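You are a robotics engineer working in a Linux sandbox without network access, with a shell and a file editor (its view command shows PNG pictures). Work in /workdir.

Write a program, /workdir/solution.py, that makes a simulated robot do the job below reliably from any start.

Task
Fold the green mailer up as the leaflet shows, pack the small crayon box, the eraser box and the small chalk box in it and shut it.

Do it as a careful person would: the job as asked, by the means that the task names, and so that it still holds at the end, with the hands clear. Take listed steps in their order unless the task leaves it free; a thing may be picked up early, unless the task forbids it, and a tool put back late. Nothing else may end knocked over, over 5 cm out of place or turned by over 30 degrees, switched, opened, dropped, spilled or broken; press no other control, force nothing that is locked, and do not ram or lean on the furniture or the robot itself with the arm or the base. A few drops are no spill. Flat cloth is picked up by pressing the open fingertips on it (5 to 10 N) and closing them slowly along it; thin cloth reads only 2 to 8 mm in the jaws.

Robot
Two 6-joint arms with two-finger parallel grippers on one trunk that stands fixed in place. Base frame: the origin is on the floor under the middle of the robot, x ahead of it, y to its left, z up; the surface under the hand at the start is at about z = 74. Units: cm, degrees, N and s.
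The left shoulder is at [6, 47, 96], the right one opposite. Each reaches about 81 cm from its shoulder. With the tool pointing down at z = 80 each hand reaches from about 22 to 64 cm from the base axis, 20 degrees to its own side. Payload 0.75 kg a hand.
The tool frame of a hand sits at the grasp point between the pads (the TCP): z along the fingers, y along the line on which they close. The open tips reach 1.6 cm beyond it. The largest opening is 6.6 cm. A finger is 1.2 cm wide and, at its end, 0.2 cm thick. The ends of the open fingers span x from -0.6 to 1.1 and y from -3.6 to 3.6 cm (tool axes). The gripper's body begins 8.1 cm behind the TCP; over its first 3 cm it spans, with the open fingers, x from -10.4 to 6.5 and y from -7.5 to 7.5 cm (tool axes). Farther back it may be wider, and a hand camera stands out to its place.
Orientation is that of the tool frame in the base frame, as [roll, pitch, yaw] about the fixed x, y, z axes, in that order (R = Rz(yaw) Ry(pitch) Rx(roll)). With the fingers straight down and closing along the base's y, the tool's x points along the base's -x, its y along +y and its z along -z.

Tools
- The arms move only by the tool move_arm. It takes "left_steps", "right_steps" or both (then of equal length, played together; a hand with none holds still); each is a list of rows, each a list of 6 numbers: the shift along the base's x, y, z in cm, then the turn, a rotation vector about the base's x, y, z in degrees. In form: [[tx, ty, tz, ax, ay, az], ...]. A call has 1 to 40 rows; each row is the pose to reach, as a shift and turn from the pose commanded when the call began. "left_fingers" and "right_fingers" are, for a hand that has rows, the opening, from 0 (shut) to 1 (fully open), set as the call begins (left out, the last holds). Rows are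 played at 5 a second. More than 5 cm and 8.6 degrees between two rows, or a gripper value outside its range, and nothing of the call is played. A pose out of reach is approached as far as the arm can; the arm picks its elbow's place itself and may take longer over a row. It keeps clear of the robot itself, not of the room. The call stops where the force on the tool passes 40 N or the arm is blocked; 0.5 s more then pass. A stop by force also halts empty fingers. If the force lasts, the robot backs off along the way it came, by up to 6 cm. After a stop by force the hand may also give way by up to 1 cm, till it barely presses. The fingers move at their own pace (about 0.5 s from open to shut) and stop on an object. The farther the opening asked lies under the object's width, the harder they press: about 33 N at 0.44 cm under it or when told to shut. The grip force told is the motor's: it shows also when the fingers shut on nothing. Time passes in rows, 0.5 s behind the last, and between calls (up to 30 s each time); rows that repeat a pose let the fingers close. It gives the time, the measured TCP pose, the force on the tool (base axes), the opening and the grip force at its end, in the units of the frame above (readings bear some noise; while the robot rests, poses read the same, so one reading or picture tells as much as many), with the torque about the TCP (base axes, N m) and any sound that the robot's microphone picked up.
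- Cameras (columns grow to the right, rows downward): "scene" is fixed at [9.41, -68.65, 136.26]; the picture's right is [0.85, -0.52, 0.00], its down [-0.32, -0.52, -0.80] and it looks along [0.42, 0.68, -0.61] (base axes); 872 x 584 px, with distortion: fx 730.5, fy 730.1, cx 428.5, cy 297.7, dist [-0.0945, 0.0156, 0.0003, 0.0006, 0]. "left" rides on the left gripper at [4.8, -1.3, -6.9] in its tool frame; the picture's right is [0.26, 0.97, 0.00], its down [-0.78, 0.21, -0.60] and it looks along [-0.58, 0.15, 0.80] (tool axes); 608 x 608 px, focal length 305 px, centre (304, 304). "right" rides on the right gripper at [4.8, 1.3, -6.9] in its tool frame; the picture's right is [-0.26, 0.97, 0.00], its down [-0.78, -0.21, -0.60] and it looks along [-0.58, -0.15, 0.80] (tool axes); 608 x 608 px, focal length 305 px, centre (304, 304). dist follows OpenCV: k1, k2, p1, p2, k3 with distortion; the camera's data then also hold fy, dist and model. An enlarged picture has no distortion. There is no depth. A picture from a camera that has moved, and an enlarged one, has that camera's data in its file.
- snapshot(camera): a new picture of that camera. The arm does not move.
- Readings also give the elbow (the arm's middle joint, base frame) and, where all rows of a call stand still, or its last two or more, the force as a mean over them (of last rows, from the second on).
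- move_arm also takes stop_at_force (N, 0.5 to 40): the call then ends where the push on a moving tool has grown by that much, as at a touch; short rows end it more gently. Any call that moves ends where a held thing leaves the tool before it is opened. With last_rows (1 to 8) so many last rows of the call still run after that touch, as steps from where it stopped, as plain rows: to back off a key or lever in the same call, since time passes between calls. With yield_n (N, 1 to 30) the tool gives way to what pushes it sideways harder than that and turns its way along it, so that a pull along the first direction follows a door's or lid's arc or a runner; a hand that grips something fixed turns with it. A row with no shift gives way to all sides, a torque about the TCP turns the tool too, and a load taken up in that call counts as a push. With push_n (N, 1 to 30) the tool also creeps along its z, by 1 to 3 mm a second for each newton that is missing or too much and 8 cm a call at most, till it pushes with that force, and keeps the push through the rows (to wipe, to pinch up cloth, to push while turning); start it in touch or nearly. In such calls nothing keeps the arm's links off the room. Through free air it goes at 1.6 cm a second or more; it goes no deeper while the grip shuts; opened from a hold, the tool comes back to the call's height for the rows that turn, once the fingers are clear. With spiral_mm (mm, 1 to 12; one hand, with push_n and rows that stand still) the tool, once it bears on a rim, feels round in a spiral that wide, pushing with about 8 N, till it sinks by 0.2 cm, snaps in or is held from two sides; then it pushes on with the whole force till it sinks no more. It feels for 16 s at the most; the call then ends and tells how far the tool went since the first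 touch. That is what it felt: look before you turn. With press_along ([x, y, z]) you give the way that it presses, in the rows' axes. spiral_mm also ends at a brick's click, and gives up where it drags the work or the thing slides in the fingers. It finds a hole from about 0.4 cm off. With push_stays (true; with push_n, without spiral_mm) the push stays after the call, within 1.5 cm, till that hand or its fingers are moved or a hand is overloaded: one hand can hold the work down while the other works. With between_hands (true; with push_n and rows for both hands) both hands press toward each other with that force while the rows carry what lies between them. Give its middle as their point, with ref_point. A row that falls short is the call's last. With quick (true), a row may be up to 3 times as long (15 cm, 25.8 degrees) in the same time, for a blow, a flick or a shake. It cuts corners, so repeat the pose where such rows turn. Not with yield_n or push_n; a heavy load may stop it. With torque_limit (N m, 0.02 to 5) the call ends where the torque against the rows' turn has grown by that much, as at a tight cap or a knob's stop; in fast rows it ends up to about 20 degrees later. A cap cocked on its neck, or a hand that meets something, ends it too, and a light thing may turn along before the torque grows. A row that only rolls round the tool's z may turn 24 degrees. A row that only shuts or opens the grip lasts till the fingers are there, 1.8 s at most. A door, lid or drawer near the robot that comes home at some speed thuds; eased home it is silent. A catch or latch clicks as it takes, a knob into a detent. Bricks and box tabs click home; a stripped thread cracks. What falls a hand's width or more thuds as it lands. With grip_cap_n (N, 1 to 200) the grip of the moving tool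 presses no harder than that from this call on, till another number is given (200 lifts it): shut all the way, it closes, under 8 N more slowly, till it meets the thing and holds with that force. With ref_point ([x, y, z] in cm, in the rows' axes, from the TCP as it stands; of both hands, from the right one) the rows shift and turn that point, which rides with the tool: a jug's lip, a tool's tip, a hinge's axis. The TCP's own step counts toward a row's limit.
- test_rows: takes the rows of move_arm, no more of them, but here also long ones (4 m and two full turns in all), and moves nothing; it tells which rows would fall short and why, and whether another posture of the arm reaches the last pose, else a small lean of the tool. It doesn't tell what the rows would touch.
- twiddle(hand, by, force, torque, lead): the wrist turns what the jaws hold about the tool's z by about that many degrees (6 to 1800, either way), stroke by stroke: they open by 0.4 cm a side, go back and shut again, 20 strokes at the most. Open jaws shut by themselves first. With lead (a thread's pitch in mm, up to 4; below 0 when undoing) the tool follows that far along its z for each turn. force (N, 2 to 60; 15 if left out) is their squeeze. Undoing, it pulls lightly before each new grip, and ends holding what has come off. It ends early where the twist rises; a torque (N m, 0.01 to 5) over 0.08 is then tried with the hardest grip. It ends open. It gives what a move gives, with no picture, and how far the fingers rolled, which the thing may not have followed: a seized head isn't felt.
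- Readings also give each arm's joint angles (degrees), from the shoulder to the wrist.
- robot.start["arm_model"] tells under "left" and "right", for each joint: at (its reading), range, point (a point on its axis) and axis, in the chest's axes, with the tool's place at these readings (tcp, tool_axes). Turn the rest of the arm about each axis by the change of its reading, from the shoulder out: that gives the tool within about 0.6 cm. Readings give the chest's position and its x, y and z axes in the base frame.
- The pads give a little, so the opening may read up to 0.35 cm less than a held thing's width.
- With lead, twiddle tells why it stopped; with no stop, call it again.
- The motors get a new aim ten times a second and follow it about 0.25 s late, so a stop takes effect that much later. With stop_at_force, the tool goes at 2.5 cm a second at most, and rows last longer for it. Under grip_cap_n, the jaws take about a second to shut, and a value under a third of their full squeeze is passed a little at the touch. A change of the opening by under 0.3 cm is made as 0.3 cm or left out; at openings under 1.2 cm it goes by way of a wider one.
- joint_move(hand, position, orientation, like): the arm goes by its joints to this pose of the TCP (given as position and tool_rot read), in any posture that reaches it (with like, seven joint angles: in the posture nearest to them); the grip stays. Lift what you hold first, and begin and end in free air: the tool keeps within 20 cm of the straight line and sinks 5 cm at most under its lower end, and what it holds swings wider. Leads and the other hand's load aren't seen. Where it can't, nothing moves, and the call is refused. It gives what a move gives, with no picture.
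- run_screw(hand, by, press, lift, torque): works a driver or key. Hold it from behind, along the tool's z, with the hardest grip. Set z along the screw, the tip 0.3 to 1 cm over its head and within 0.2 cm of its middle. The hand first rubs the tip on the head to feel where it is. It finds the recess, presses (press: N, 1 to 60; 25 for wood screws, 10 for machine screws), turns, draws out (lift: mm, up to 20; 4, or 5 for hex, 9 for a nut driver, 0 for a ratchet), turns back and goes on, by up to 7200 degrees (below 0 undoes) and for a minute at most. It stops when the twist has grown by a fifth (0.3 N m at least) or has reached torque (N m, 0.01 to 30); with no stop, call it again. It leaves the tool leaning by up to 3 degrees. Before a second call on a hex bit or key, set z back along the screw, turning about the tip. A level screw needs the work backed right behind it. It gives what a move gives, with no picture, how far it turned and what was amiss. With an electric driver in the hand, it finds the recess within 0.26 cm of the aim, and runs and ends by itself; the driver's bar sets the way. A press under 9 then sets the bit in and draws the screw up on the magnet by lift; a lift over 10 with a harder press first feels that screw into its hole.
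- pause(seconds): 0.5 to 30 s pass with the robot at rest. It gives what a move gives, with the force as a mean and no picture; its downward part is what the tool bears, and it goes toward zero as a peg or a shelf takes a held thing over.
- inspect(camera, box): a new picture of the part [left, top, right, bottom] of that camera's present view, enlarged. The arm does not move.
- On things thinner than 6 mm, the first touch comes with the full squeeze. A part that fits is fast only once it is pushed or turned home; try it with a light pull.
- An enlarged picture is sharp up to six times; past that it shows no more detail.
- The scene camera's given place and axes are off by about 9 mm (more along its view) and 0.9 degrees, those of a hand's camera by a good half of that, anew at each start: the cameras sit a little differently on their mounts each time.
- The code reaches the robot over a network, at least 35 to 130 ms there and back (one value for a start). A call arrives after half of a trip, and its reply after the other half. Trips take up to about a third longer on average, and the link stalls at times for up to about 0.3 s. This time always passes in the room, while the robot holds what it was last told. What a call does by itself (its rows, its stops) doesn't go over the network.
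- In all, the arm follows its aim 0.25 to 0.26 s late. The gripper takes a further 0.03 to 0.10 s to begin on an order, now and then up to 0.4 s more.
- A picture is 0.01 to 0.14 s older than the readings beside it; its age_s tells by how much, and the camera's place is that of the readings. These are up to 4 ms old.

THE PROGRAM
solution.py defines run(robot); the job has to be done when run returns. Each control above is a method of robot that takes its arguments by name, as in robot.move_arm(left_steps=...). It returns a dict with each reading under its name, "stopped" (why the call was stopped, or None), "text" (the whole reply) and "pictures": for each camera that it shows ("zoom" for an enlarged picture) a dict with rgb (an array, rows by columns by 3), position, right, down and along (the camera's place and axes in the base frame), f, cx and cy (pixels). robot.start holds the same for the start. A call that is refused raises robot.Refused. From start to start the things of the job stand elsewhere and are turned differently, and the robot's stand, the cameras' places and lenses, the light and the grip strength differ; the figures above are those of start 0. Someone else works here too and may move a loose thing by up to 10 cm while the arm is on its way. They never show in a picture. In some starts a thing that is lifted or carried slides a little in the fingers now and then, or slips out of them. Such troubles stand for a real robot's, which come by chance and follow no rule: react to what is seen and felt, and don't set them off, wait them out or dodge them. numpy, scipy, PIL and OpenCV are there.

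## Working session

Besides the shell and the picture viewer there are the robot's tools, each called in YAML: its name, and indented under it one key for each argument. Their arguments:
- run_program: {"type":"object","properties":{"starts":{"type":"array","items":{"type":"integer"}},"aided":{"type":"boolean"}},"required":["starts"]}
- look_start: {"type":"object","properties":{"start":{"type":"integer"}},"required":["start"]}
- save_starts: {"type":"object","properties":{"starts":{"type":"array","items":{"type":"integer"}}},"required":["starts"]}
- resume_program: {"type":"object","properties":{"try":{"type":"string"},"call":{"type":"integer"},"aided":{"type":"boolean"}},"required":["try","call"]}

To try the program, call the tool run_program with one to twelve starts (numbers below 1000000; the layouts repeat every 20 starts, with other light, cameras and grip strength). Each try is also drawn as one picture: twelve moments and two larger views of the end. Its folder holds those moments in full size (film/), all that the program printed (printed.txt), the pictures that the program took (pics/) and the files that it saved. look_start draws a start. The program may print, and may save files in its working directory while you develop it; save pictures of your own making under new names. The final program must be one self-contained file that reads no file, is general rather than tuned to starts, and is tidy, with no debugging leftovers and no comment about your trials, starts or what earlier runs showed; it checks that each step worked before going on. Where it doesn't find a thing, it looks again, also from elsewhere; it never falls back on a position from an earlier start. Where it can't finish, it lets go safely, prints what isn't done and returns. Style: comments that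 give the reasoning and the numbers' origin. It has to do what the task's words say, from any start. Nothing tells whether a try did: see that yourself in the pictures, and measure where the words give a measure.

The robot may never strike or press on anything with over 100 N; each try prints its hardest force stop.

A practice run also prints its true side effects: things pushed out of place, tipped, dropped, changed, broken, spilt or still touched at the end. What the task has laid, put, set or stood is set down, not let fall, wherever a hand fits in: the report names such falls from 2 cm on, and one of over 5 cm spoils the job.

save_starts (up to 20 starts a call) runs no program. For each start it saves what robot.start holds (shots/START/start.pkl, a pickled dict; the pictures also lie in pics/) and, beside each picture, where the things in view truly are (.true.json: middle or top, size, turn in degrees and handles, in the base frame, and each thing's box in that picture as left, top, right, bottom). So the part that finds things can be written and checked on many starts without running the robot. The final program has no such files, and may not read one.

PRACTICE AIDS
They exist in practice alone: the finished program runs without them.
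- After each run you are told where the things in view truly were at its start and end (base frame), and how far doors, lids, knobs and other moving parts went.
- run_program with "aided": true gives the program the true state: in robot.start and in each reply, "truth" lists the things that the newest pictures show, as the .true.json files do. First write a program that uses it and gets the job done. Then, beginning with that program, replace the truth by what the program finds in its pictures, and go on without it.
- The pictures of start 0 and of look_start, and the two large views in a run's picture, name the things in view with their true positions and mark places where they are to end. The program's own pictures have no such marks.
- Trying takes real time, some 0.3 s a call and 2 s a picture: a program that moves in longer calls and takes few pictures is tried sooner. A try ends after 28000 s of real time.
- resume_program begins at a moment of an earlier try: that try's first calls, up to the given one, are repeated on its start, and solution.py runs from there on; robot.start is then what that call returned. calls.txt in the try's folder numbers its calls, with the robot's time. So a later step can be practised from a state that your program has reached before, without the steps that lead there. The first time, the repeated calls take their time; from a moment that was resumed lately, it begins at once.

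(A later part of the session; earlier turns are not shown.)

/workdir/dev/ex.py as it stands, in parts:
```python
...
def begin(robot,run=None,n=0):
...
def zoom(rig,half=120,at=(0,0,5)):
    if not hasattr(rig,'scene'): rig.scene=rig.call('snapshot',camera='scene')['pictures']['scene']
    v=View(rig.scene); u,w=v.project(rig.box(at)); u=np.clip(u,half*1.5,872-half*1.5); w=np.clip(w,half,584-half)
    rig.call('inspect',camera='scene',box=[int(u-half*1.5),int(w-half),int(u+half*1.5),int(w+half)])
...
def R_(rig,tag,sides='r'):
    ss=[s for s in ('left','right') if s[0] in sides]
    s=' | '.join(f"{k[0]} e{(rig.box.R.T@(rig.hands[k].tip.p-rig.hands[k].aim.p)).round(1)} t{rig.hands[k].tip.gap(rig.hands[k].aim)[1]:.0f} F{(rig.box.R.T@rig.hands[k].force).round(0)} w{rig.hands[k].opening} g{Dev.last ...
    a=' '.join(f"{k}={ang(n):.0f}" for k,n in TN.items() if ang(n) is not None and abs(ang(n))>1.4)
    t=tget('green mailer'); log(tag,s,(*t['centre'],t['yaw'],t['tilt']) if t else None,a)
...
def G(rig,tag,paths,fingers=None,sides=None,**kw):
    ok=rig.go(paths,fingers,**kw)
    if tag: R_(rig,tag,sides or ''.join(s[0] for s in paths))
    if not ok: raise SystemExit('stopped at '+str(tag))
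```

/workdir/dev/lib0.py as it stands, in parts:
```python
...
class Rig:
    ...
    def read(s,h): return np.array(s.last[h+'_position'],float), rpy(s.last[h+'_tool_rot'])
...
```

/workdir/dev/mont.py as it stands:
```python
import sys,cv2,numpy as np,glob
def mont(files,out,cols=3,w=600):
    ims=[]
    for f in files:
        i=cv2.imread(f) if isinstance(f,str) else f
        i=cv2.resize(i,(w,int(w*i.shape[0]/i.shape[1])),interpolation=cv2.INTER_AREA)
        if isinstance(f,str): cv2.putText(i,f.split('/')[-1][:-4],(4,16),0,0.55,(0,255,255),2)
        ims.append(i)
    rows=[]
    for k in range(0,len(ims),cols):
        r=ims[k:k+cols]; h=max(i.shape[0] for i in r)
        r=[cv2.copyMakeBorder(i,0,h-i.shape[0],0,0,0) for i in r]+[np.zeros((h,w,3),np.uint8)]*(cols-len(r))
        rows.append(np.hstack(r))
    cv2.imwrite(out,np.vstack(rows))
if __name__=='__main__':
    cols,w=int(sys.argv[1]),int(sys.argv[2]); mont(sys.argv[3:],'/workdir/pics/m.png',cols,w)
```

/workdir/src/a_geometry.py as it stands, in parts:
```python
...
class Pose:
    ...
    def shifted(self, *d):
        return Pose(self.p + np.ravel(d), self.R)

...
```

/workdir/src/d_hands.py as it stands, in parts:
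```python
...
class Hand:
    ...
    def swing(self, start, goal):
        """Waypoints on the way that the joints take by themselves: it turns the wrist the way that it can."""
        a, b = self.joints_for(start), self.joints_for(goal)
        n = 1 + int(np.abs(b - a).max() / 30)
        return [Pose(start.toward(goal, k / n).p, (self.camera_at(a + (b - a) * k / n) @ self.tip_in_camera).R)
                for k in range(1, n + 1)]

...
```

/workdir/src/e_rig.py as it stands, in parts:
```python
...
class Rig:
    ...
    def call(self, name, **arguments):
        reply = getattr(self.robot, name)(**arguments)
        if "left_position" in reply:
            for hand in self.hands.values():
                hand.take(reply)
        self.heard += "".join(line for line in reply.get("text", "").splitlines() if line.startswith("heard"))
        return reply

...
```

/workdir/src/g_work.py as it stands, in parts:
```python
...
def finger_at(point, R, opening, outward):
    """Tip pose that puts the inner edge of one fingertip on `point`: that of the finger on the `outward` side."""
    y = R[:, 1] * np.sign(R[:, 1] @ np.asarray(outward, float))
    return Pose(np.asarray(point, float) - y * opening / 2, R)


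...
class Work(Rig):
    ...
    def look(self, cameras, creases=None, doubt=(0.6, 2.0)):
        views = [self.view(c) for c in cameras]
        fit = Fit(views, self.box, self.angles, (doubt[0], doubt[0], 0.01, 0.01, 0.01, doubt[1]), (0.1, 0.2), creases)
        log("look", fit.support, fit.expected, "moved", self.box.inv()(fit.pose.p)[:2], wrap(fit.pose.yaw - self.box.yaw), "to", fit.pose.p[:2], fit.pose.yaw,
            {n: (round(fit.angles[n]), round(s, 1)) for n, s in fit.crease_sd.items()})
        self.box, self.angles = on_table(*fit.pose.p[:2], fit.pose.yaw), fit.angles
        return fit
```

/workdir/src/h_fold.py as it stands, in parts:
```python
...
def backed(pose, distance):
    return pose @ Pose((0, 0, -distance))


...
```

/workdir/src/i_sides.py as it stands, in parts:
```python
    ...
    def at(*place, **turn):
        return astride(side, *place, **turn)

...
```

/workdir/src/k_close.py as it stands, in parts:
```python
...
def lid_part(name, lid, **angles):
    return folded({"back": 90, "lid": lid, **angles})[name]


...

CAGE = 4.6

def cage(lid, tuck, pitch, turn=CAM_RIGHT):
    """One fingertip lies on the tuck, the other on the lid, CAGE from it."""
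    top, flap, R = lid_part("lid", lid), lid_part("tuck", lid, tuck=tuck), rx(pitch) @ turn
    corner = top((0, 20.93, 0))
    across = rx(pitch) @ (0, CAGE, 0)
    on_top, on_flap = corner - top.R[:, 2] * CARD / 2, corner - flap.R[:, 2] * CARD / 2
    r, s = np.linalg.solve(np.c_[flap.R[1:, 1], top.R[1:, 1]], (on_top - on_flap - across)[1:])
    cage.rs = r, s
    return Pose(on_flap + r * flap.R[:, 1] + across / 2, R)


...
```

```bash
cd /workdir; dev/ls; d=$(ls -d runs/[0-9]*|tail -1); python3 dev/mont.py 2 480 $d/pics/*zoom.png
```

```text
055_start2
[261] carried r e[-0.2 0.5 0.3] t1 F[-0 4 0] w0.22 g33 (33.9, -9.5, 74.2, -102.0, 0) lid=2
[264] look 267 655 moved [-0.35 -0.06] 2.33 to [34.11 -9.64] -99.81 {'lid': (-2, (0.3)), 'tuck': (7, (0.5))}
[267] tuck held l e[-0.1 -0 0] t0 F[0 2 -2] w0.0 g26 | r e[-0.1 0.1 0.3] t1 F[-0 1 3] w0.18 g32 (34.1, -9.7, 74.2, -100.0, 0)
[269] push l e[-0.5 0.8 0.3] t1 F[2 7 -2] w0.0 g25 | r e[-0.2 -0.1 0.3] t0 F[1 0 4] w0.2 g33 (33.4, -9.8, 74.2, -97.0, 0) wingL=12
[270] push l e[-0.7 1 0.5] t1 F[0 6 0] w0.0 g26 | r e[-0.2 -0.2 0.3] t1 F[1 -1 4] w0.2 g33 (33.4, -9.8, 74.1, -97.0, 0) wingL=51
[271] push l e[-0.2 0.4 0.3] t0 F[1 4 -1] w0.0 g26 | r e[-0.2 -0.1 0.3] t1 F[1 1 3] w0.2 g33 (33.6, -9.7, 74.2, -98.0, 0) wingL=100
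[272] push l e[-0 0.2 0.3] t0 F[-5 -4 1] w0.0 g26 | r e[-0.2 -0.1 0.3] t0 F[1 -1 3] w0.18 g33 (33.7, -9.7, 74.2, -100.0, 0) wingL=127
[273] pushed l e[0.2 -0.1 0.4] t0 F[-4 -4 1] w0.0 g26 | r e[-0.1 -0 0.4] t1 F[0 0 3] w0.18 g33 (33.9, -9.6, 74.2, -101.0, 0) wingL=155
[275] back l e[0 0 0] t0 F[3 2 -2] w0.0 g26 | r e[-0.1 -0 0.4] t1 F[-0 -0 3] w0.18 g33 (33.9, -9.6, 74.2, -100.0, 0) wingL=90
[277] look 363 572 moved [0.09 0.17] -0.72 to [34.26 -9.76] -100.53 {'lid': (0, (0.3)), 'tuck': (0, (0.6))}
[280] tuck held l e[0.1 0 0.4] t0 F[-0 0 3] w0.18 g33 | r e[-0 0.1 0.3] t1 F[-0 -0 4] w0.2 g33 (34.0, -9.7, 74.2, -101.0, 0) wingL=90
[282] carried l e[0 0.2 0.4] t0 F[3 2 -1] w0.18 g33 (33.2, -10.8, 74.2, -76.0, 0) tuck=-2 wingL=90
[285] push l e[0.2 -0.5 0.4] t1 F[1 0 -1] w0.2 g33 | r e[0.4 0.3 -0] t0 F[1 7 -1] w0.0 g26 (31.9, -11.0, 74.2, -79.0, 0) wingL=90 wingR=14
[286] push l e[0.1 -0.5 0.4] t1 F[0 0 -1] w0.2 g33 | r e[0.8 0.5 0] t1 F[3 5 -0] w0.0 g26 (31.8, -11.0, 74.1, -79.0, 0) wingL=90 wingR=47
[287] push l e[0.1 -0.5 0.4] t1 F[0 1 0] w0.18 g33 | r e[0.3 0.1 0.1] t0 F[2 4 -1] w0.0 g26 (31.8, -11.1, 74.3, -77.0, 1) wingL=90 wingR=108
[288] push l e[0.1 -0.3 0.4] t0 F[-0 2 -1] w0.18 g32 | r e[0.2 -0.1 -0] t1 F[0 3 -2] w0.0 g26 (32.2, -11.0, 74.2, -76.0, 1) wingL=90 wingR=133
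[289] pushed l e[0 -0.2 0.4] t0 F[1 1 -1] w0.18 g33 | r e[-0.1 -0.1 -0.1] t1 F[2 -4 1] w0.0 g25 (32.7, -10.9, 74.2, -75.0, 0) wingL=90 wingR=164
[291] back l e[-0 -0.2 0.4] t0 F[0 1 -1] w0.18 g33 | r e[0 0 0] t0 F[0 -0 -3] w0.0 g26 (32.6, -10.9, 74.2, -76.0, 0) wingL=90 wingR=96
[293] look 269 623 moved [0.03 -0.31] 1.52 to [32.77 -11.06] -74.36 {'lid': (-1, (0.3)), 'tuck': (1, (0.4))}
[296] tuck held l e[-0 -0.2 0.4] t0 F[1 1 -1] w0.2 g33 | r e[-0.1 0.2 0.3] t1 F[0 1 5] w0.18 g33 (32.7, -10.9, 74.2, -75.0, 0) wingL=90 wingR=96
[298] pre l e[0 0 0] t0 F[-5 -3 1] w0.0 g26 (32.6, -11.0, 74.2, -74.0, 0) wingL=90 wingR=96
[299] stop l e[0 0.1 0] t0 F[8 5 -4] w0.0 g26 | r e[0 0.1 0.3] t1 F[-0 -1 6] w0.18 g33 (32.6, -11.0, 74.2, -74.0, 0) wingL=90 wingR=96
[300] roll l e[0 0.1 0.1] t0 F[6 4 -3] w0.0 g26 | r e[-0 0 0.3] t1 F[0 -0 2] w0.2 g33 (32.7, -11.1, 74.2, -73.0, 1) lid=3 tuck=41 wingL=90 wingR=96
[301] roll l e[0 0.2 0.1] t0 F[7 4 -2] w0.0 g26 | r e[-0.1 0 0.3] t1 F[-1 -4 5] w0.18 g34 (32.8, -11.0, 74.2, -73.0, 0) lid=3 tuck=86 wingL=90 wingR=96
[302] roll l e[-0 0.5 0.2] t1 F[5 5 -3] w0.0 g26 | r e[-0.1 -0.1 0.3] t1 F[1 -6 6] w0.2 g33 (33.0, -10.9, 74.4, -72.0, 2) lid=9 tuck=99 wingL=90 wingR=96
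[304] unroll r e[-0.1 0.1 -0.1] t1 F[0 1 -0] w0.18 g33 (32.9, -11.0, 74.2, -72.0, 0) lid=2 tuck=67 wingL=90 wingR=96
[306] end l e[0.1 0.1 0.3] t0 F[4 2 -2] w0.0 g26 | r e[0 0 0] t0 F[0 3 -2] w1.98 g0 (32.9, -11.3, 74.1, -72.0, 0) lid=2 wingL=90 wingR=96
```

```bash
cd /workdir; python3 - <<'EOF'
p='src/k_close.py'; s=open(p).read()
s=s.replace("on_flap + r * flap.R[:, 1]","on_flap + min(r, 4.1) * flap.R[:, 1]").replace("CAGE = 4.6","CAGE = 4.3")
open(p,'w').write(s)
EOF
cat > solution.py <<'EOF'
import sys; sys.path.insert(0,'/workdir/dev')
from ex import *
def run(robot):
    rig=begin(robot,'055',306)
    s='right'
    rig.angles.update(tuck=57,lid=1)
    rig.look([s],{'lid':3,'tuck':8,'wingR':6,'wingL':6})
    t0=rig.angles['tuck']; x=-1
    c=lambda *a: cage(*a).shifted(x,0,0)
    first=c(0,t0-15,-12)
    G(rig,'pre',{s:[rig.at(s).shifted(0,0,4)]+rig.swing(s,rig.at(s).shifted(0,0,4),first.shifted(0,0,4))+[first]},{s:CAGE},free=True)
    for k in ((0,t0+10,-12),(0,90,-12),(3,105,-12),(15,114,-8),(30,116,0),(45,116,12),(58,116,26),(66,113,34),(72,110,40)):
        G(rig,str(k),{s:c(*k)},step=1,sides='lr')
        if k[0] in (15,45,58,66,72): zoom(rig,80,(0,0,8))
    G(rig,'off',{s:[rig.at(s),backed(rig.at(s),7)]},{s:6},step=1.5,free=True)
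    zoom(rig,80,(0,0,8)); R_(rig,'end','lr')
EOF
```

```text
(no output)
```

resume_program:
  try: "055_start2"
  call: 306
  aided: true

```text
start 2: the program ran to its end; ended at 855 s after 18 calls; force stops 0; side effects: kit mailer lid is still touched; kit mailer does not stay where it was left; picture: runs/056_start2/film.png
truly, at the start (base frame, cm): green mailer middle [34.3, -12.4, 74.1], turned -92.0 degrees; small crayon box middle [48.3, 23.2, 75.2], turned -99.0 degrees; green mailer inside top [34.7, -12.4, 74.3], turned -92.0 degrees; eraser box middle [39.9, 25.0, 75.2], turned -99.0 degrees; small chalk box middle [32.1, 26.8, 75.2], turned -99.0 degrees; green mailer left front ear middle [26.8, -0.9, 74.1], turned to -0.0 degrees (shut 90.0, open 0.0); green mailer front wall middle [26.3, -12.2, 74.1], turned to 0.0 degrees (shut 90.0, open 0.0); green mailer left outer wall middle [34.7, -0.1, 74.1], turned to -0.0 degrees (shut 90.0, open 0.0); green mailer left wall top middle [34.8, 3.1, 74.1], turned to -0.0 degrees (shut 90.0, open 0.0); green mailer left inner wall middle [34.9, 6.2, 74.1], turned to -0.0 degrees (shut 90.0, open 0.0); green mailer left back ear middle [42.6, -1.4, 74.1], turned to 0.0 degrees (shut 90.0, open 0.0); green mailer back wall middle [42.4, -12.6, 74.1], turned to -0.0 degrees (shut 90.0, open 0.0); green mailer right front ear middle [26.1, -23.4, 74.1], turned to -0.0 degrees (shut 90.0, open 0.0); green mailer right outer wall middle [34.0, -24.6, 74.1], turned to -0.0 degrees (shut 90.0, open 0.0); supply tray middle [39.9, 25.0, 74.5], turned -102.0 degrees; green mailer right wall top middle [33.9, -27.9, 74.1], turned to -0.0 degrees (shut 90.0, open 0.0)
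truly, at the end (base frame, cm): green mailer middle [29.0, -12.5, 74.1], turned -72.0 degrees; small crayon box middle [48.3, 23.2, 75.2], turned -99.0 degrees; green mailer inside top [29.4, -12.3, 74.3], turned -72.0 degrees; eraser box middle [40.7, 25.0, 75.2], turned -98.0 degrees; small chalk box middle [37.0, 26.9, 75.2], turned -98.0 degrees; green mailer tuck flap middle [25.9, -13.5, 87.2], turned to 71.6 degrees (shut 90.0, open 0.0); green mailer back wall middle [33.8, -10.9, 77.1], turned to 91.3 degrees (shut 90.0, open 0.0); green mailer lid middle [31.0, -11.8, 84.0], turned to 34.7 degrees (shut 90.0, open 0.0); green mailer left lid wing middle [26.8, -4.5, 82.8], turned to 89.5 degrees (shut 90.0, open 0.0); green mailer front wall middle [24.1, -14.1, 77.0], turned to 89.3 degrees (shut 90.0, open 0.0); green mailer right lid wing middle [31.8, -19.9, 82.8], turned to 95.5 degrees (shut 90.0, open 0.0); green mailer left wall top middle [26.2, -3.9, 79.9], turned to 93.8 degrees (shut 90.0, open 0.0); green mailer left inner wall middle [26.3, -4.2, 77.1], turned to 85.5 degrees (shut 90.0, open 0.0); green mailer left outer wall middle [26.1, -3.6, 77.1], turned to 89.5 degrees (shut 90.0, open 0.0); green mailer left front ear middle [23.4, -4.8, 76.9], turned to 89.4 degrees (shut 90.0, open 0.0); green mailer right wall top middle [31.8, -21.0, 80.0], turned to 79.1 degrees (shut 90.0, open 0.0)
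truly, parts that move: green mailer left front ear turns from 90 (shut) to 0 (open) degrees: -0 at the start, -0 to 89.4 on the way, 89.4 at the end; green mailer front wall turns from 90 (shut) to 0 (open) degrees: 0 at the start, 0 to 89.7 on the way, 89.3 at the end; green mailer left outer wall turns from 90 (shut) to 0 (open) degrees: -0 at the start, -0 to 89.5 on the way, 89.5 at the end; green mailer left wall top turns from 90 (shut) to 0 (open) degrees: -0 at the start, -0 to 94.1 on the way, 93.8 at the end; green mailer left inner wall turns from 90 (shut) to 0 (open) degrees: -0 at the start, -0 to 85.5 on the way, 85.5 at the end; green mailer left back ear turns from 90 (shut) to 0 (open) degrees: 0 at the start, 0 to 89.5 on the way, 89.5 at the end; green mailer back wall turns from 90 (shut) to 0 (open) degrees: -0 at the start, -0 to 91.3 on the way, 91.3 at the end; green mailer right front ear turns from 90 (shut) to 0 (open) degrees: -0 at the start, -0 to 89.4 on the way, 89.4 at the end
```

```bash
cd /workdir; dev/ls; d=$(ls -d runs/[0-9]*|tail -1); python3 dev/mont.py 3 420 $d/pics/*zoom.png
```

```text
056_start2
[307] look 157 448 moved [0.35 0.57] 1.68 to [33.42 -11.25] -72.68 {'lid': (4, (0.4)), 'tuck': (58, (0.5)), 'wingR': (92, (5.8)), 'wingL': (89, (4.1))}
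[308] pre r e[0 0 0] t0 F[-2 3 1] w4.28 g0 (32.9, -11.3, 74.1, -72.0, 0) lid=2 tuck=57 wingL=90
[309] (0, (67.53542342389424), -12) l e[0.1 0.1 0.4] t1 F[3 2 -3] w0.0 g26 | r e[0.2 0.1 -0] t0 F[-4 7 1] w4.28 g0 (32.8, -11.3, 74.1, -72.0, 0) lid=2 tuck=58 wingL=90 wingR=96
[310] (0, 90, -12) l e[0.1 0.1 0.4] t1 F[3 2 -2] w0.0 g26 | r e[0.2 -0 0.3] t0 F[-2 6 3] w4.3 g1 (32.8, -11.3, 74.1, -72.0, 0) lid=2 tuck=78 wingL=90 wingR=96
[311] (3, 105, -12) l e[0.1 0.1 0.4] t1 F[3 3 -3] w0.0 g26 | r e[0.2 0.1 0.4] t0 F[-3 5 4] w4.3 g1 (32.8, -11.3, 74.1, -72.0, 0) lid=4 tuck=97 wingL=90 wingR=96
[312] (15, 114, -8) l e[0.1 0.1 0.4] t1 F[4 3 -2] w0.0 g26 | r e[0.2 0.1 0.5] t0 F[-2 4 5] w4.3 g0 (32.8, -11.3, 74.1, -72.0, 0) lid=13 tuck=111 wingL=90 wingR=96
[314] (30, 116, 0) l e[0.1 0 0.5] t0 F[3 2 -1] w0.0 g26 | r e[0.1 0.4 0.5] t1 F[-2 4 4] w4.32 g1 (32.8, -11.3, 74.1, -72.0, 0) lid=19 tuck=119 wingL=90 wingR=96
[315] (45, 116, 12) l e[0.1 -0 0.5] t0 F[3 2 -1] w0.0 g26 | r e[0.1 0.4 0.4] t1 F[-2 4 4] w4.36 g2 (32.9, -11.3, 74.1, -72.0, 0) lid=34 tuck=121 wingL=90 wingR=96
[317] (58, 116, 26) l e[0.1 -0 0.5] t0 F[3 2 -1] w0.0 g26 | r e[0 0.3 0.3] t1 F[-3 4 1] w4.36 g2 (32.9, -11.3, 74.1, -72.0, 0) lid=49 tuck=122 wingL=90 wingR=96
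[319] (66, 113, 34) l e[0.1 -0 0.5] t1 F[2 1 -1] w0.0 g26 | r e[0 0.2 0.2] t1 F[0 -1 6] w4.37 g3 (32.8, -11.3, 74.1, -72.0, 0) lid=59 tuck=120 wingL=90 wingR=96
[321] (72, 110, 40) l e[0.1 -0 0.5] t1 F[3 2 -2] w0.0 g26 | r e[0 0.3 0.1] t1 F[-1 1 5] w4.37 g3 (32.8, -11.3, 74.1, -73.0, 0) lid=66 tuck=120 wingL=90 wingR=96
[323] off r e[0 0 0] t0 F[-3 2 -2] w5.96 g0 (29.0, -12.5, 74.1, -72.0, 0) lid=35 tuck=72 wingL=90 wingR=96
[324] end l e[0.1 -0 0.5] t1 F[2 0 -1] w0.0 g26 | r e[0 0 0] t0 F[-3 2 -2] w5.96 g0 (29.0, -12.5, 74.1, -72.0, 0) lid=35 tuck=72 wingL=90 wingR=96
```

View /workdir/pics/m.png

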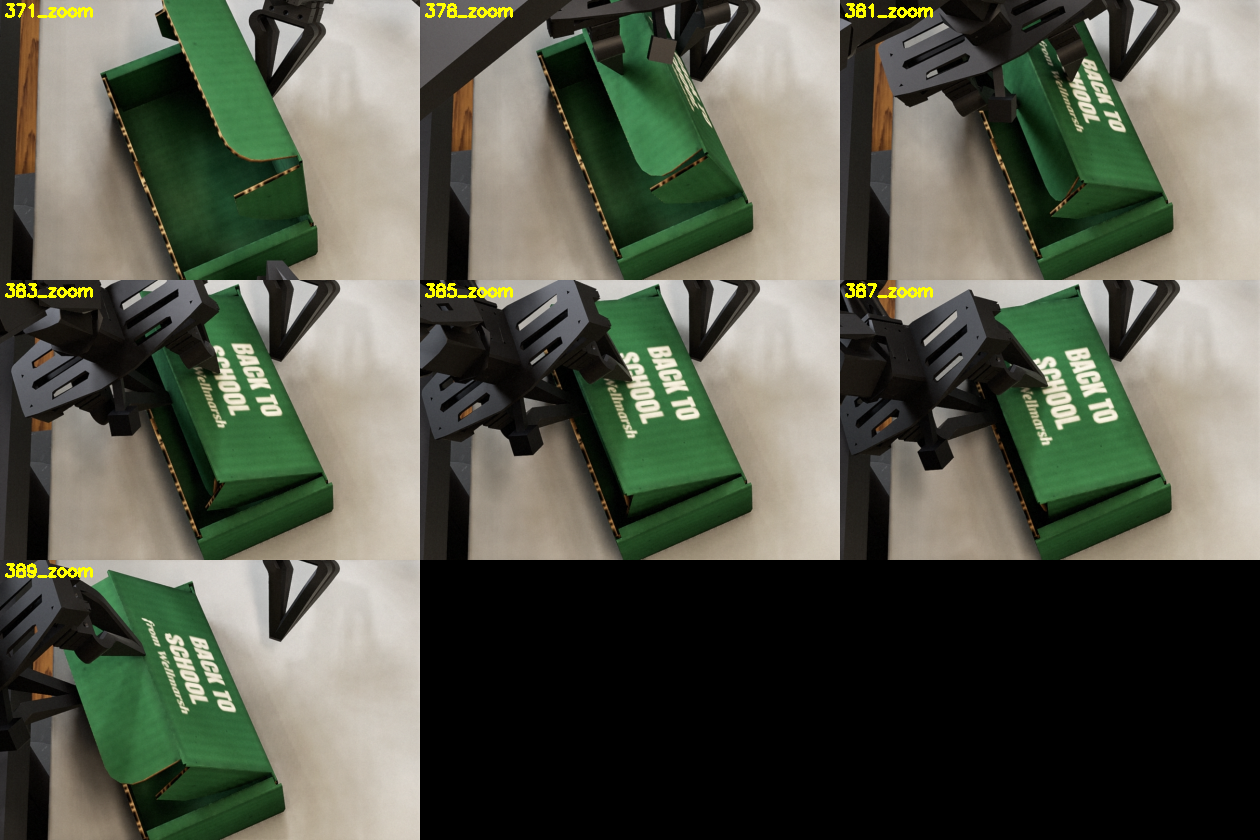

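```bash
cd /workdir; cat >> src/k_close.py <<'EOF'


def lid_press(lid, pitch):
    """The same hand, placed by the fingertip that lies on the lid."""
    return finger_at(lid_part("lid", lid)((0, 10.96 + 6.2, -CARD / 2)), rx(pitch) @ CAM_RIGHT, CAGE, (0, 1, 0))
EOF
cat > solution.py <<'EOF'
import sys; sys.path.insert(0,'/workdir/dev')
from ex import *
def run(robot):
    rig=begin(robot,'056',308)
    s='right'
    t0=rig.angles['tuck']; x=-1
    c=lambda *a: cage(*a).shifted(x,0,0)
    G(rig,'a',{s:[c(*k) for k in ((0,t0+10,-12),(0,90,-12),(5,105,-12),(18,110,-6),(33,111,4),(48,111,16),(62,110,28))]},step=1,sides='lr')
    for k in ((72,24),(80,9),(88,-5),(95,-15),(100,-18)):
        G(rig,str(k),{s:lid_press(*k).shifted(x,0,0)},step=1,sides='lr',rest=10*(k[0]==100))
        if k[0] in (72,80,95): zoom(rig,80,(0,0,8))
    G(rig,'off',{s:[rig.at(s).shifted(0,0,1),rig.at(s).shifted(0,0,8)]},step=1.5,free=True)
    G(rig,'off',{'left':[rig.at('left').shifted(0,2,0),rig.at('left').shifted(-6,4,10)]},free=True)
    rig.call('pause',seconds=10)
    zoom(rig,80,(0,0,8)); R_(rig,'end','lr')
EOF
```

```text
(no output)
```

resume_program:
  try: "056_start2"
  call: 308
  aided: true

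```text
start 2: the program crashed; ended at 847 s after 4 calls; force stops 0; side effects: kit mailer back is still touched; kit mailer lid is still touched; kit mailer flap is still touched; picture: runs/057_start2/film.png
truly, at the start (base frame, cm): green mailer middle [34.3, -12.4, 74.1], turned -92.0 degrees; small crayon box middle [48.3, 23.2, 75.2], turned -99.0 degrees; green mailer inside top [34.7, -12.4, 74.3], turned -92.0 degrees; eraser box middle [39.9, 25.0, 75.2], turned -99.0 degrees; small chalk box middle [32.1, 26.8, 75.2], turned -99.0 degrees; green mailer left front ear middle [26.8, -0.9, 74.1], turned to -0.0 degrees (shut 90.0, open 0.0); green mailer front wall middle [26.3, -12.2, 74.1], turned to 0.0 degrees (shut 90.0, open 0.0); green mailer left outer wall middle [34.7, -0.1, 74.1], turned to -0.0 degrees (shut 90.0, open 0.0); green mailer left wall top middle [34.8, 3.1, 74.1], turned to -0.0 degrees (shut 90.0, open 0.0); green mailer left inner wall middle [34.9, 6.2, 74.1], turned to -0.0 degrees (shut 90.0, open 0.0); green mailer left back ear middle [42.6, -1.4, 74.1], turned to 0.0 degrees (shut 90.0, open 0.0); green mailer back wall middle [42.4, -12.6, 74.1], turned to -0.0 degrees (shut 90.0, open 0.0); green mailer right front ear middle [26.1, -23.4, 74.1], turned to -0.0 degrees (shut 90.0, open 0.0); green mailer right outer wall middle [34.0, -24.6, 74.1], turned to -0.0 degrees (shut 90.0, open 0.0); supply tray middle [39.9, 25.0, 74.5], turned -102.0 degrees; green mailer right wall top middle [33.9, -27.9, 74.1], turned to -0.0 degrees (shut 90.0, open 0.0)
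truly, at the end (base frame, cm): green mailer middle [32.9, -11.2, 74.1], turned -72.0 degrees; small crayon box middle [48.3, 23.2, 75.2], turned -99.0 degrees; eraser box middle [40.7, 25.0, 75.2], turned -98.0 degrees; small chalk box middle [37.0, 26.9, 75.2], turned -98.0 degrees; green mailer tuck flap middle [28.4, -12.7, 80.3], turned to 102.7 degrees (shut 90.0, open 0.0); green mailer lid middle [33.1, -11.2, 81.4], turned to 72.1 degrees (shut 90.0, open 0.0); green mailer back wall middle [37.7, -9.7, 77.1], turned to 91.2 degrees (shut 90.0, open 0.0); green mailer front wall middle [28.0, -12.8, 77.0], turned to 89.6 degrees (shut 90.0, open 0.0); green mailer left back ear middle [32.8, -1.8, 76.9], turned to 89.5 degrees (shut 90.0, open 0.0); green mailer left lid wing middle [30.0, -3.5, 79.4], turned to 89.5 degrees (shut 90.0, open 0.0); green mailer left wall top middle [30.1, -2.6, 79.9], turned to 93.9 degrees (shut 90.0, open 0.0); green mailer left inner wall middle [30.3, -3.0, 77.1], turned to 85.4 degrees (shut 90.0, open 0.0); green mailer left outer wall middle [30.0, -2.3, 77.1], turned to 89.5 degrees (shut 90.0, open 0.0); green mailer left front ear middle [27.4, -3.5, 76.9], turned to 89.4 degrees (shut 90.0, open 0.0); green mailer right lid wing middle [35.0, -19.0, 79.4], turned to 95.6 degrees (shut 90.0, open 0.0); green mailer right wall top middle [35.6, -19.8, 80.0], turned to 79.2 degrees (shut 90.0, open 0.0)
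truly, parts that move: green mailer left front ear turns from 90 (shut) to 0 (open) degrees: -0 at the start, -0 to 89.4 on the way, 89.4 at the end; green mailer front wall turns from 90 (shut) to 0 (open) degrees: 0 at the start, 0 to 89.6 on the way, 89.6 at the end; green mailer left outer wall turns from 90 (shut) to 0 (open) degrees: -0 at the start, -0 to 89.5 on the way, 89.5 at the end; green mailer left wall top turns from 90 (shut) to 0 (open) degrees: -0 at the start, -0 to 93.9 on the way, 93.9 at the end; green mailer left inner wall turns from 90 (shut) to 0 (open) degrees: -0 at the start, -0 to 85.4 on the way, 85.4 at the end; green mailer left back ear turns from 90 (shut) to 0 (open) degrees: 0 at the start, 0 to 89.5 on the way, 89.5 at the end; green mailer back wall turns from 90 (shut) to 0 (open) degrees: -0 at the start, -0 to 91.3 on the way, 91.2 at the end; green mailer right front ear turns from 90 (shut) to 0 (open) degrees: -0 at the start, -0 to -0 on the way, -0 at the end
stopped at (80, 9)
```

```bash
cd /workdir; dev/ls; d=$(ls -d runs/[0-9]*|tail -1); python3 dev/mont.py 2 480 $(ls $d/pics/*zoom.png | tail -4)
```

```text
057_start2
[309] a l e[0.1 0 0.5] t0 F[3 3 -2] w0.0 g26 | r e[0 0.3 0.5] t1 F[-0 0 4] w4.36 g2 (32.9, -11.3, 74.1, -72.0, 0) lid=53 tuck=117 wingL=90 wingR=96
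[310] (72, 24) l e[0.1 0 0.5] t0 F[3 3 -1] w0.0 g25 | r e[-0 -0.1 0.1] t0 F[3 -6 5] w4.37 g3 (32.9, -11.3, 74.1, -72.0, 0) lid=67 tuck=109 wingL=90 wingR=96
[312] STOPPED stopped in row 7 (right hand): the held thing left the tool; the commanded pose is now the measured one
[312] (80, 9) l e[0 0 0] t0 F[1 1 0] w0.0 g26 | r e[0 0 0] t0 F[1 -1 1] w4.3 g1 (32.9, -11.2, 74.1, -72.0, 0) lid=72 tuck=103 wingL=90 wingR=96
```

View /workdir/pics/m.png

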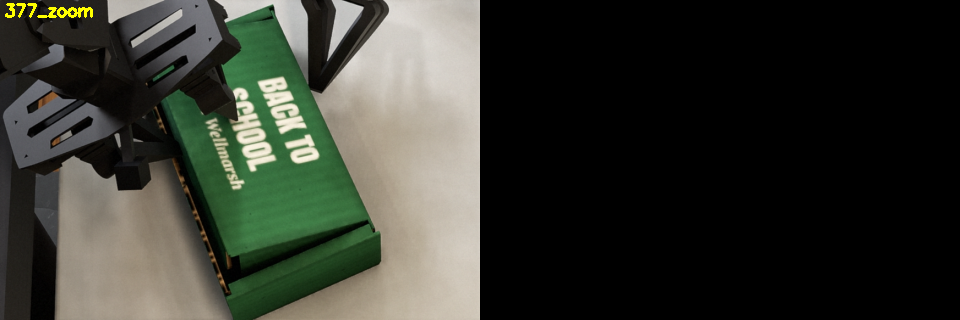

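```bash
cd /workdir; python3 - <<'EOF'
p='src/k_close.py'; s=open(p).read()
s=s.replace("def lid_press(lid, pitch):","def lid_press(lid, pitch, opening=CAGE):").replace("rx(pitch) @ CAM_RIGHT, CAGE, (0, 1, 0))","rx(pitch) @ CAM_RIGHT, opening, (0, 1, 0))")
open(p,'w').write(s)
EOF
cat > solution.py <<'EOF'
import sys; sys.path.insert(0,'/workdir/dev')
from ex import *
def run(robot):
    rig=begin(robot,'057',312)
    s='right'; x=-1
    for k in ((80,9),(88,-5),(95,-15),(100,-18)):
        G(rig,str(k),{s:lid_press(*k,4.8).shifted(x,0,0)},{s:4.8},step=1,sides='lr',rest=10*(k[0]==100))
    zoom(rig,80,(0,0,8))
    G(rig,'off',{s:[rig.at(s).shifted(0,0,1),rig.at(s).shifted(0,0,8)]},step=1.5)
    G(rig,'off',{'left':[rig.at('left').shifted(0,2,0),rig.at('left').shifted(-6,4,10)]})
    rig.call('pause',seconds=10)
    zoom(rig,80,(0,0,8)); R_(rig,'end','lr')
EOF
```

```text
(no output)
```

resume_program:
  try: "057_start2"
  call: 312
  aided: true

```text
start 2: the program ran to its end; ended at 872 s after 9 calls; force stops 0; side effects: none; picture: runs/058_start2/film.png
truly, at the start (base frame, cm): green mailer middle [34.3, -12.4, 74.1], turned -92.0 degrees; small crayon box middle [48.3, 23.2, 75.2], turned -99.0 degrees; green mailer inside top [34.7, -12.4, 74.3], turned -92.0 degrees; eraser box middle [39.9, 25.0, 75.2], turned -99.0 degrees; small chalk box middle [32.1, 26.8, 75.2], turned -99.0 degrees; green mailer left front ear middle [26.8, -0.9, 74.1], turned to -0.0 degrees (shut 90.0, open 0.0); green mailer front wall middle [26.3, -12.2, 74.1], turned to 0.0 degrees (shut 90.0, open 0.0); green mailer left outer wall middle [34.7, -0.1, 74.1], turned to -0.0 degrees (shut 90.0, open 0.0); green mailer left wall top middle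 [34.8, 3.1, 74.1], turned to -0.0 degrees (shut 90.0, open 0.0); green mailer left inner wall middle [34.9, 6.2, 74.1], turned to -0.0 degrees (shut 90.0, open 0.0); green mailer left back ear middle [42.6, -1.4, 74.1], turned to 0.0 degrees (shut 90.0, open 0.0); green mailer back wall middle [42.4, -12.6, 74.1], turned to -0.0 degrees (shut 90.0, open 0.0); green mailer right front ear middle [26.1, -23.4, 74.1], turned to -0.0 degrees (shut 90.0, open 0.0); green mailer right outer wall middle [34.0, -24.6, 74.1], turned to -0.0 degrees (shut 90.0, open 0.0); supply tray middle [39.9, 25.0, 74.5], turned -102.0 degrees; green mailer right wall top middle [33.9, -27.9, 74.1], turned to -0.0 degrees (shut 90.0, open 0.0)
truly, at the end (base frame, cm): green mailer middle [32.9, -11.2, 74.1], turned -72.0 degrees; small crayon box middle [48.3, 23.2, 75.2], turned -99.0 degrees; eraser box middle [40.7, 25.0, 75.2], turned -98.0 degrees; small chalk box middle [37.0, 26.9, 75.2], turned -98.0 degrees; green mailer lid middle [32.9, -11.2, 80.2], turned to 86.7 degrees (shut 90.0, open 0.0); green mailer left wall top middle [30.1, -2.6, 79.9], turned to 93.9 degrees (shut 90.0, open 0.0); green mailer tuck flap middle [28.2, -12.7, 77.8], turned to 92.8 degrees (shut 90.0, open 0.0); green mailer front wall middle [27.9, -12.8, 77.0], turned to 89.6 degrees (shut 90.0, open 0.0); green mailer left lid wing middle [30.3, -3.4, 78.1], turned to 89.5 degrees (shut 90.0, open 0.0); green mailer right wall top middle [35.6, -19.8, 80.0], turned to 79.2 degrees (shut 90.0, open 0.0); green mailer left inner wall middle [30.2, -3.0, 77.1], turned to 85.4 degrees (shut 90.0, open 0.0); green mailer back wall middle [37.7, -9.7, 77.1], turned to 90.9 degrees (shut 90.0, open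 0.0); green mailer left outer wall middle [30.0, -2.3, 77.1], turned to 89.5 degrees (shut 90.0, open 0.0); green mailer right lid wing middle [35.3, -18.9, 78.1], turned to 95.6 degrees (shut 90.0, open 0.0); green mailer left back ear middle [32.8, -1.8, 76.9], turned to 89.4 degrees (shut 90.0, open 0.0); green mailer right inner wall middle [35.5, -19.5, 77.3], turned to 99.9 degrees (shut 90.0, open 0.0)
truly, parts that move: green mailer left front ear turns from 90 (shut) to 0 (open) degrees: -0 at the start, -0 to 89.4 on the way, 89.4 at the end; green mailer front wall turns from 90 (shut) to 0 (open) degrees: 0 at the start, 0 to 89.6 on the way, 89.6 at the end; green mailer left outer wall turns from 90 (shut) to 0 (open) degrees: -0 at the start, -0 to 89.5 on the way, 89.5 at the end; green mailer left wall top turns from 90 (shut) to 0 (open) degrees: -0 at the start, -0 to 93.9 on the way, 93.9 at the end; green mailer left inner wall turns from 90 (shut) to 0 (open) degrees: -0 at the start, -0 to 85.4 on the way, 85.4 at the end; green mailer left back ear turns from 90 (shut) to 0 (open) degrees: 0 at the start, 0 to 89.5 on the way, 89.4 at the end; green mailer back wall turns from 90 (shut) to 0 (open) degrees: -0 at the start, -0 to 91.3 on the way, 90.9 at the end; green mailer right front ear turns from 90 (shut) to 0 (open) degrees: -0 at the start, -0 to -0 on the way, -0 at the end
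```

```bash
cd /workdir; dev/ls; d=$(ls -d runs/[0-9]*|tail -1); python3 dev/mont.py 2 560 $(ls $d/pics/*zoom.png | tail -2); grep -A12 -- "--- 312" runs/057_start2/texts.txt | cut -c1-300
```

```text
058_start2
[313] (80, 9) l e[-0 0 0] t0 F[1 1 0] w0.0 g26 | r e[-0.4 0.3 0.9] t2 F[2 -3 1] w4.81 g0 (32.9, -11.2, 74.1, -72.0, 0) lid=72 tuck=103 wingL=90 wingR=96
[314] (88, -5) l e[-0 -0 -0] t0 F[1 -0 -0] w0.0 g26 | r e[-0.5 0.4 1.1] t2 F[3 -3 3] w4.79 g0 (32.9, -11.2, 74.1, -72.0, 0) lid=72 tuck=103 wingL=90 wingR=96
[315] (95, -15) l e[-0 0 -0] t0 F[0 1 -0] w0.0 g26 | r e[-0.5 0.3 1.1] t2 F[3 -6 3] w4.77 g0 (32.9, -11.2, 74.1, -72.0, 0) lid=80 tuck=98 wingL=90 wingR=96
[316] (100, -18) l e[-0 0 -0] t0 F[0 0 0] w0.0 g25 | r e[-0.5 0.3 1.1] t2 F[3 -6 3] w4.77 g0 (32.9, -11.2, 74.1, -72.0, 0) lid=87 tuck=93 wingL=90 wingR=96
[318] off r e[-0.2 0.4 0.7] t1 F[0 0 -2] w4.81 g0 (32.9, -11.2, 74.1, -72.0, 0) lid=87 tuck=93 wingL=90
[319] off l e[0.5 0.4 1.6] t2 F[6 4 -1] w0.0 g26 (32.9, -11.2, 74.1, -72.0, 0) lid=87 tuck=93 wingL=90 wingR=96
[321] end l e[0.4 0.4 1.7] t2 F[4 3 -2] w0.0 g26 | r e[-0.3 0.6 1.1] t2 F[-1 0 -2] w4.81 g0 (32.9, -11.2, 74.1, -72.0, 0) lid=87 tuck=93 wingL=90 wingR=96
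--- 312 move_arm {}
clock: 847.4
left_position: [38.08, -5.89, 78.73]
left_tool_rot: [-123.4, -4.6, 154.5]
left_force: [1.4, -1.1, 0.2]
left_wrist_torque: [0.04, 0.01, 0.03]
left_grip_width: 0.0
left_gripper_force: 25.7
left_joint angles: [43.7, 62.4, 0.0, 57.4, 65.5, 62.5, -13.7]
left_elbow: [27.2, 26.7, 104.61]
right_position: [29.63, -11.28, 82.83]
right_tool_rot: [-167.6, 0.4, -74.5]
right_force: [-0.9, -1.6, 1.2]
```

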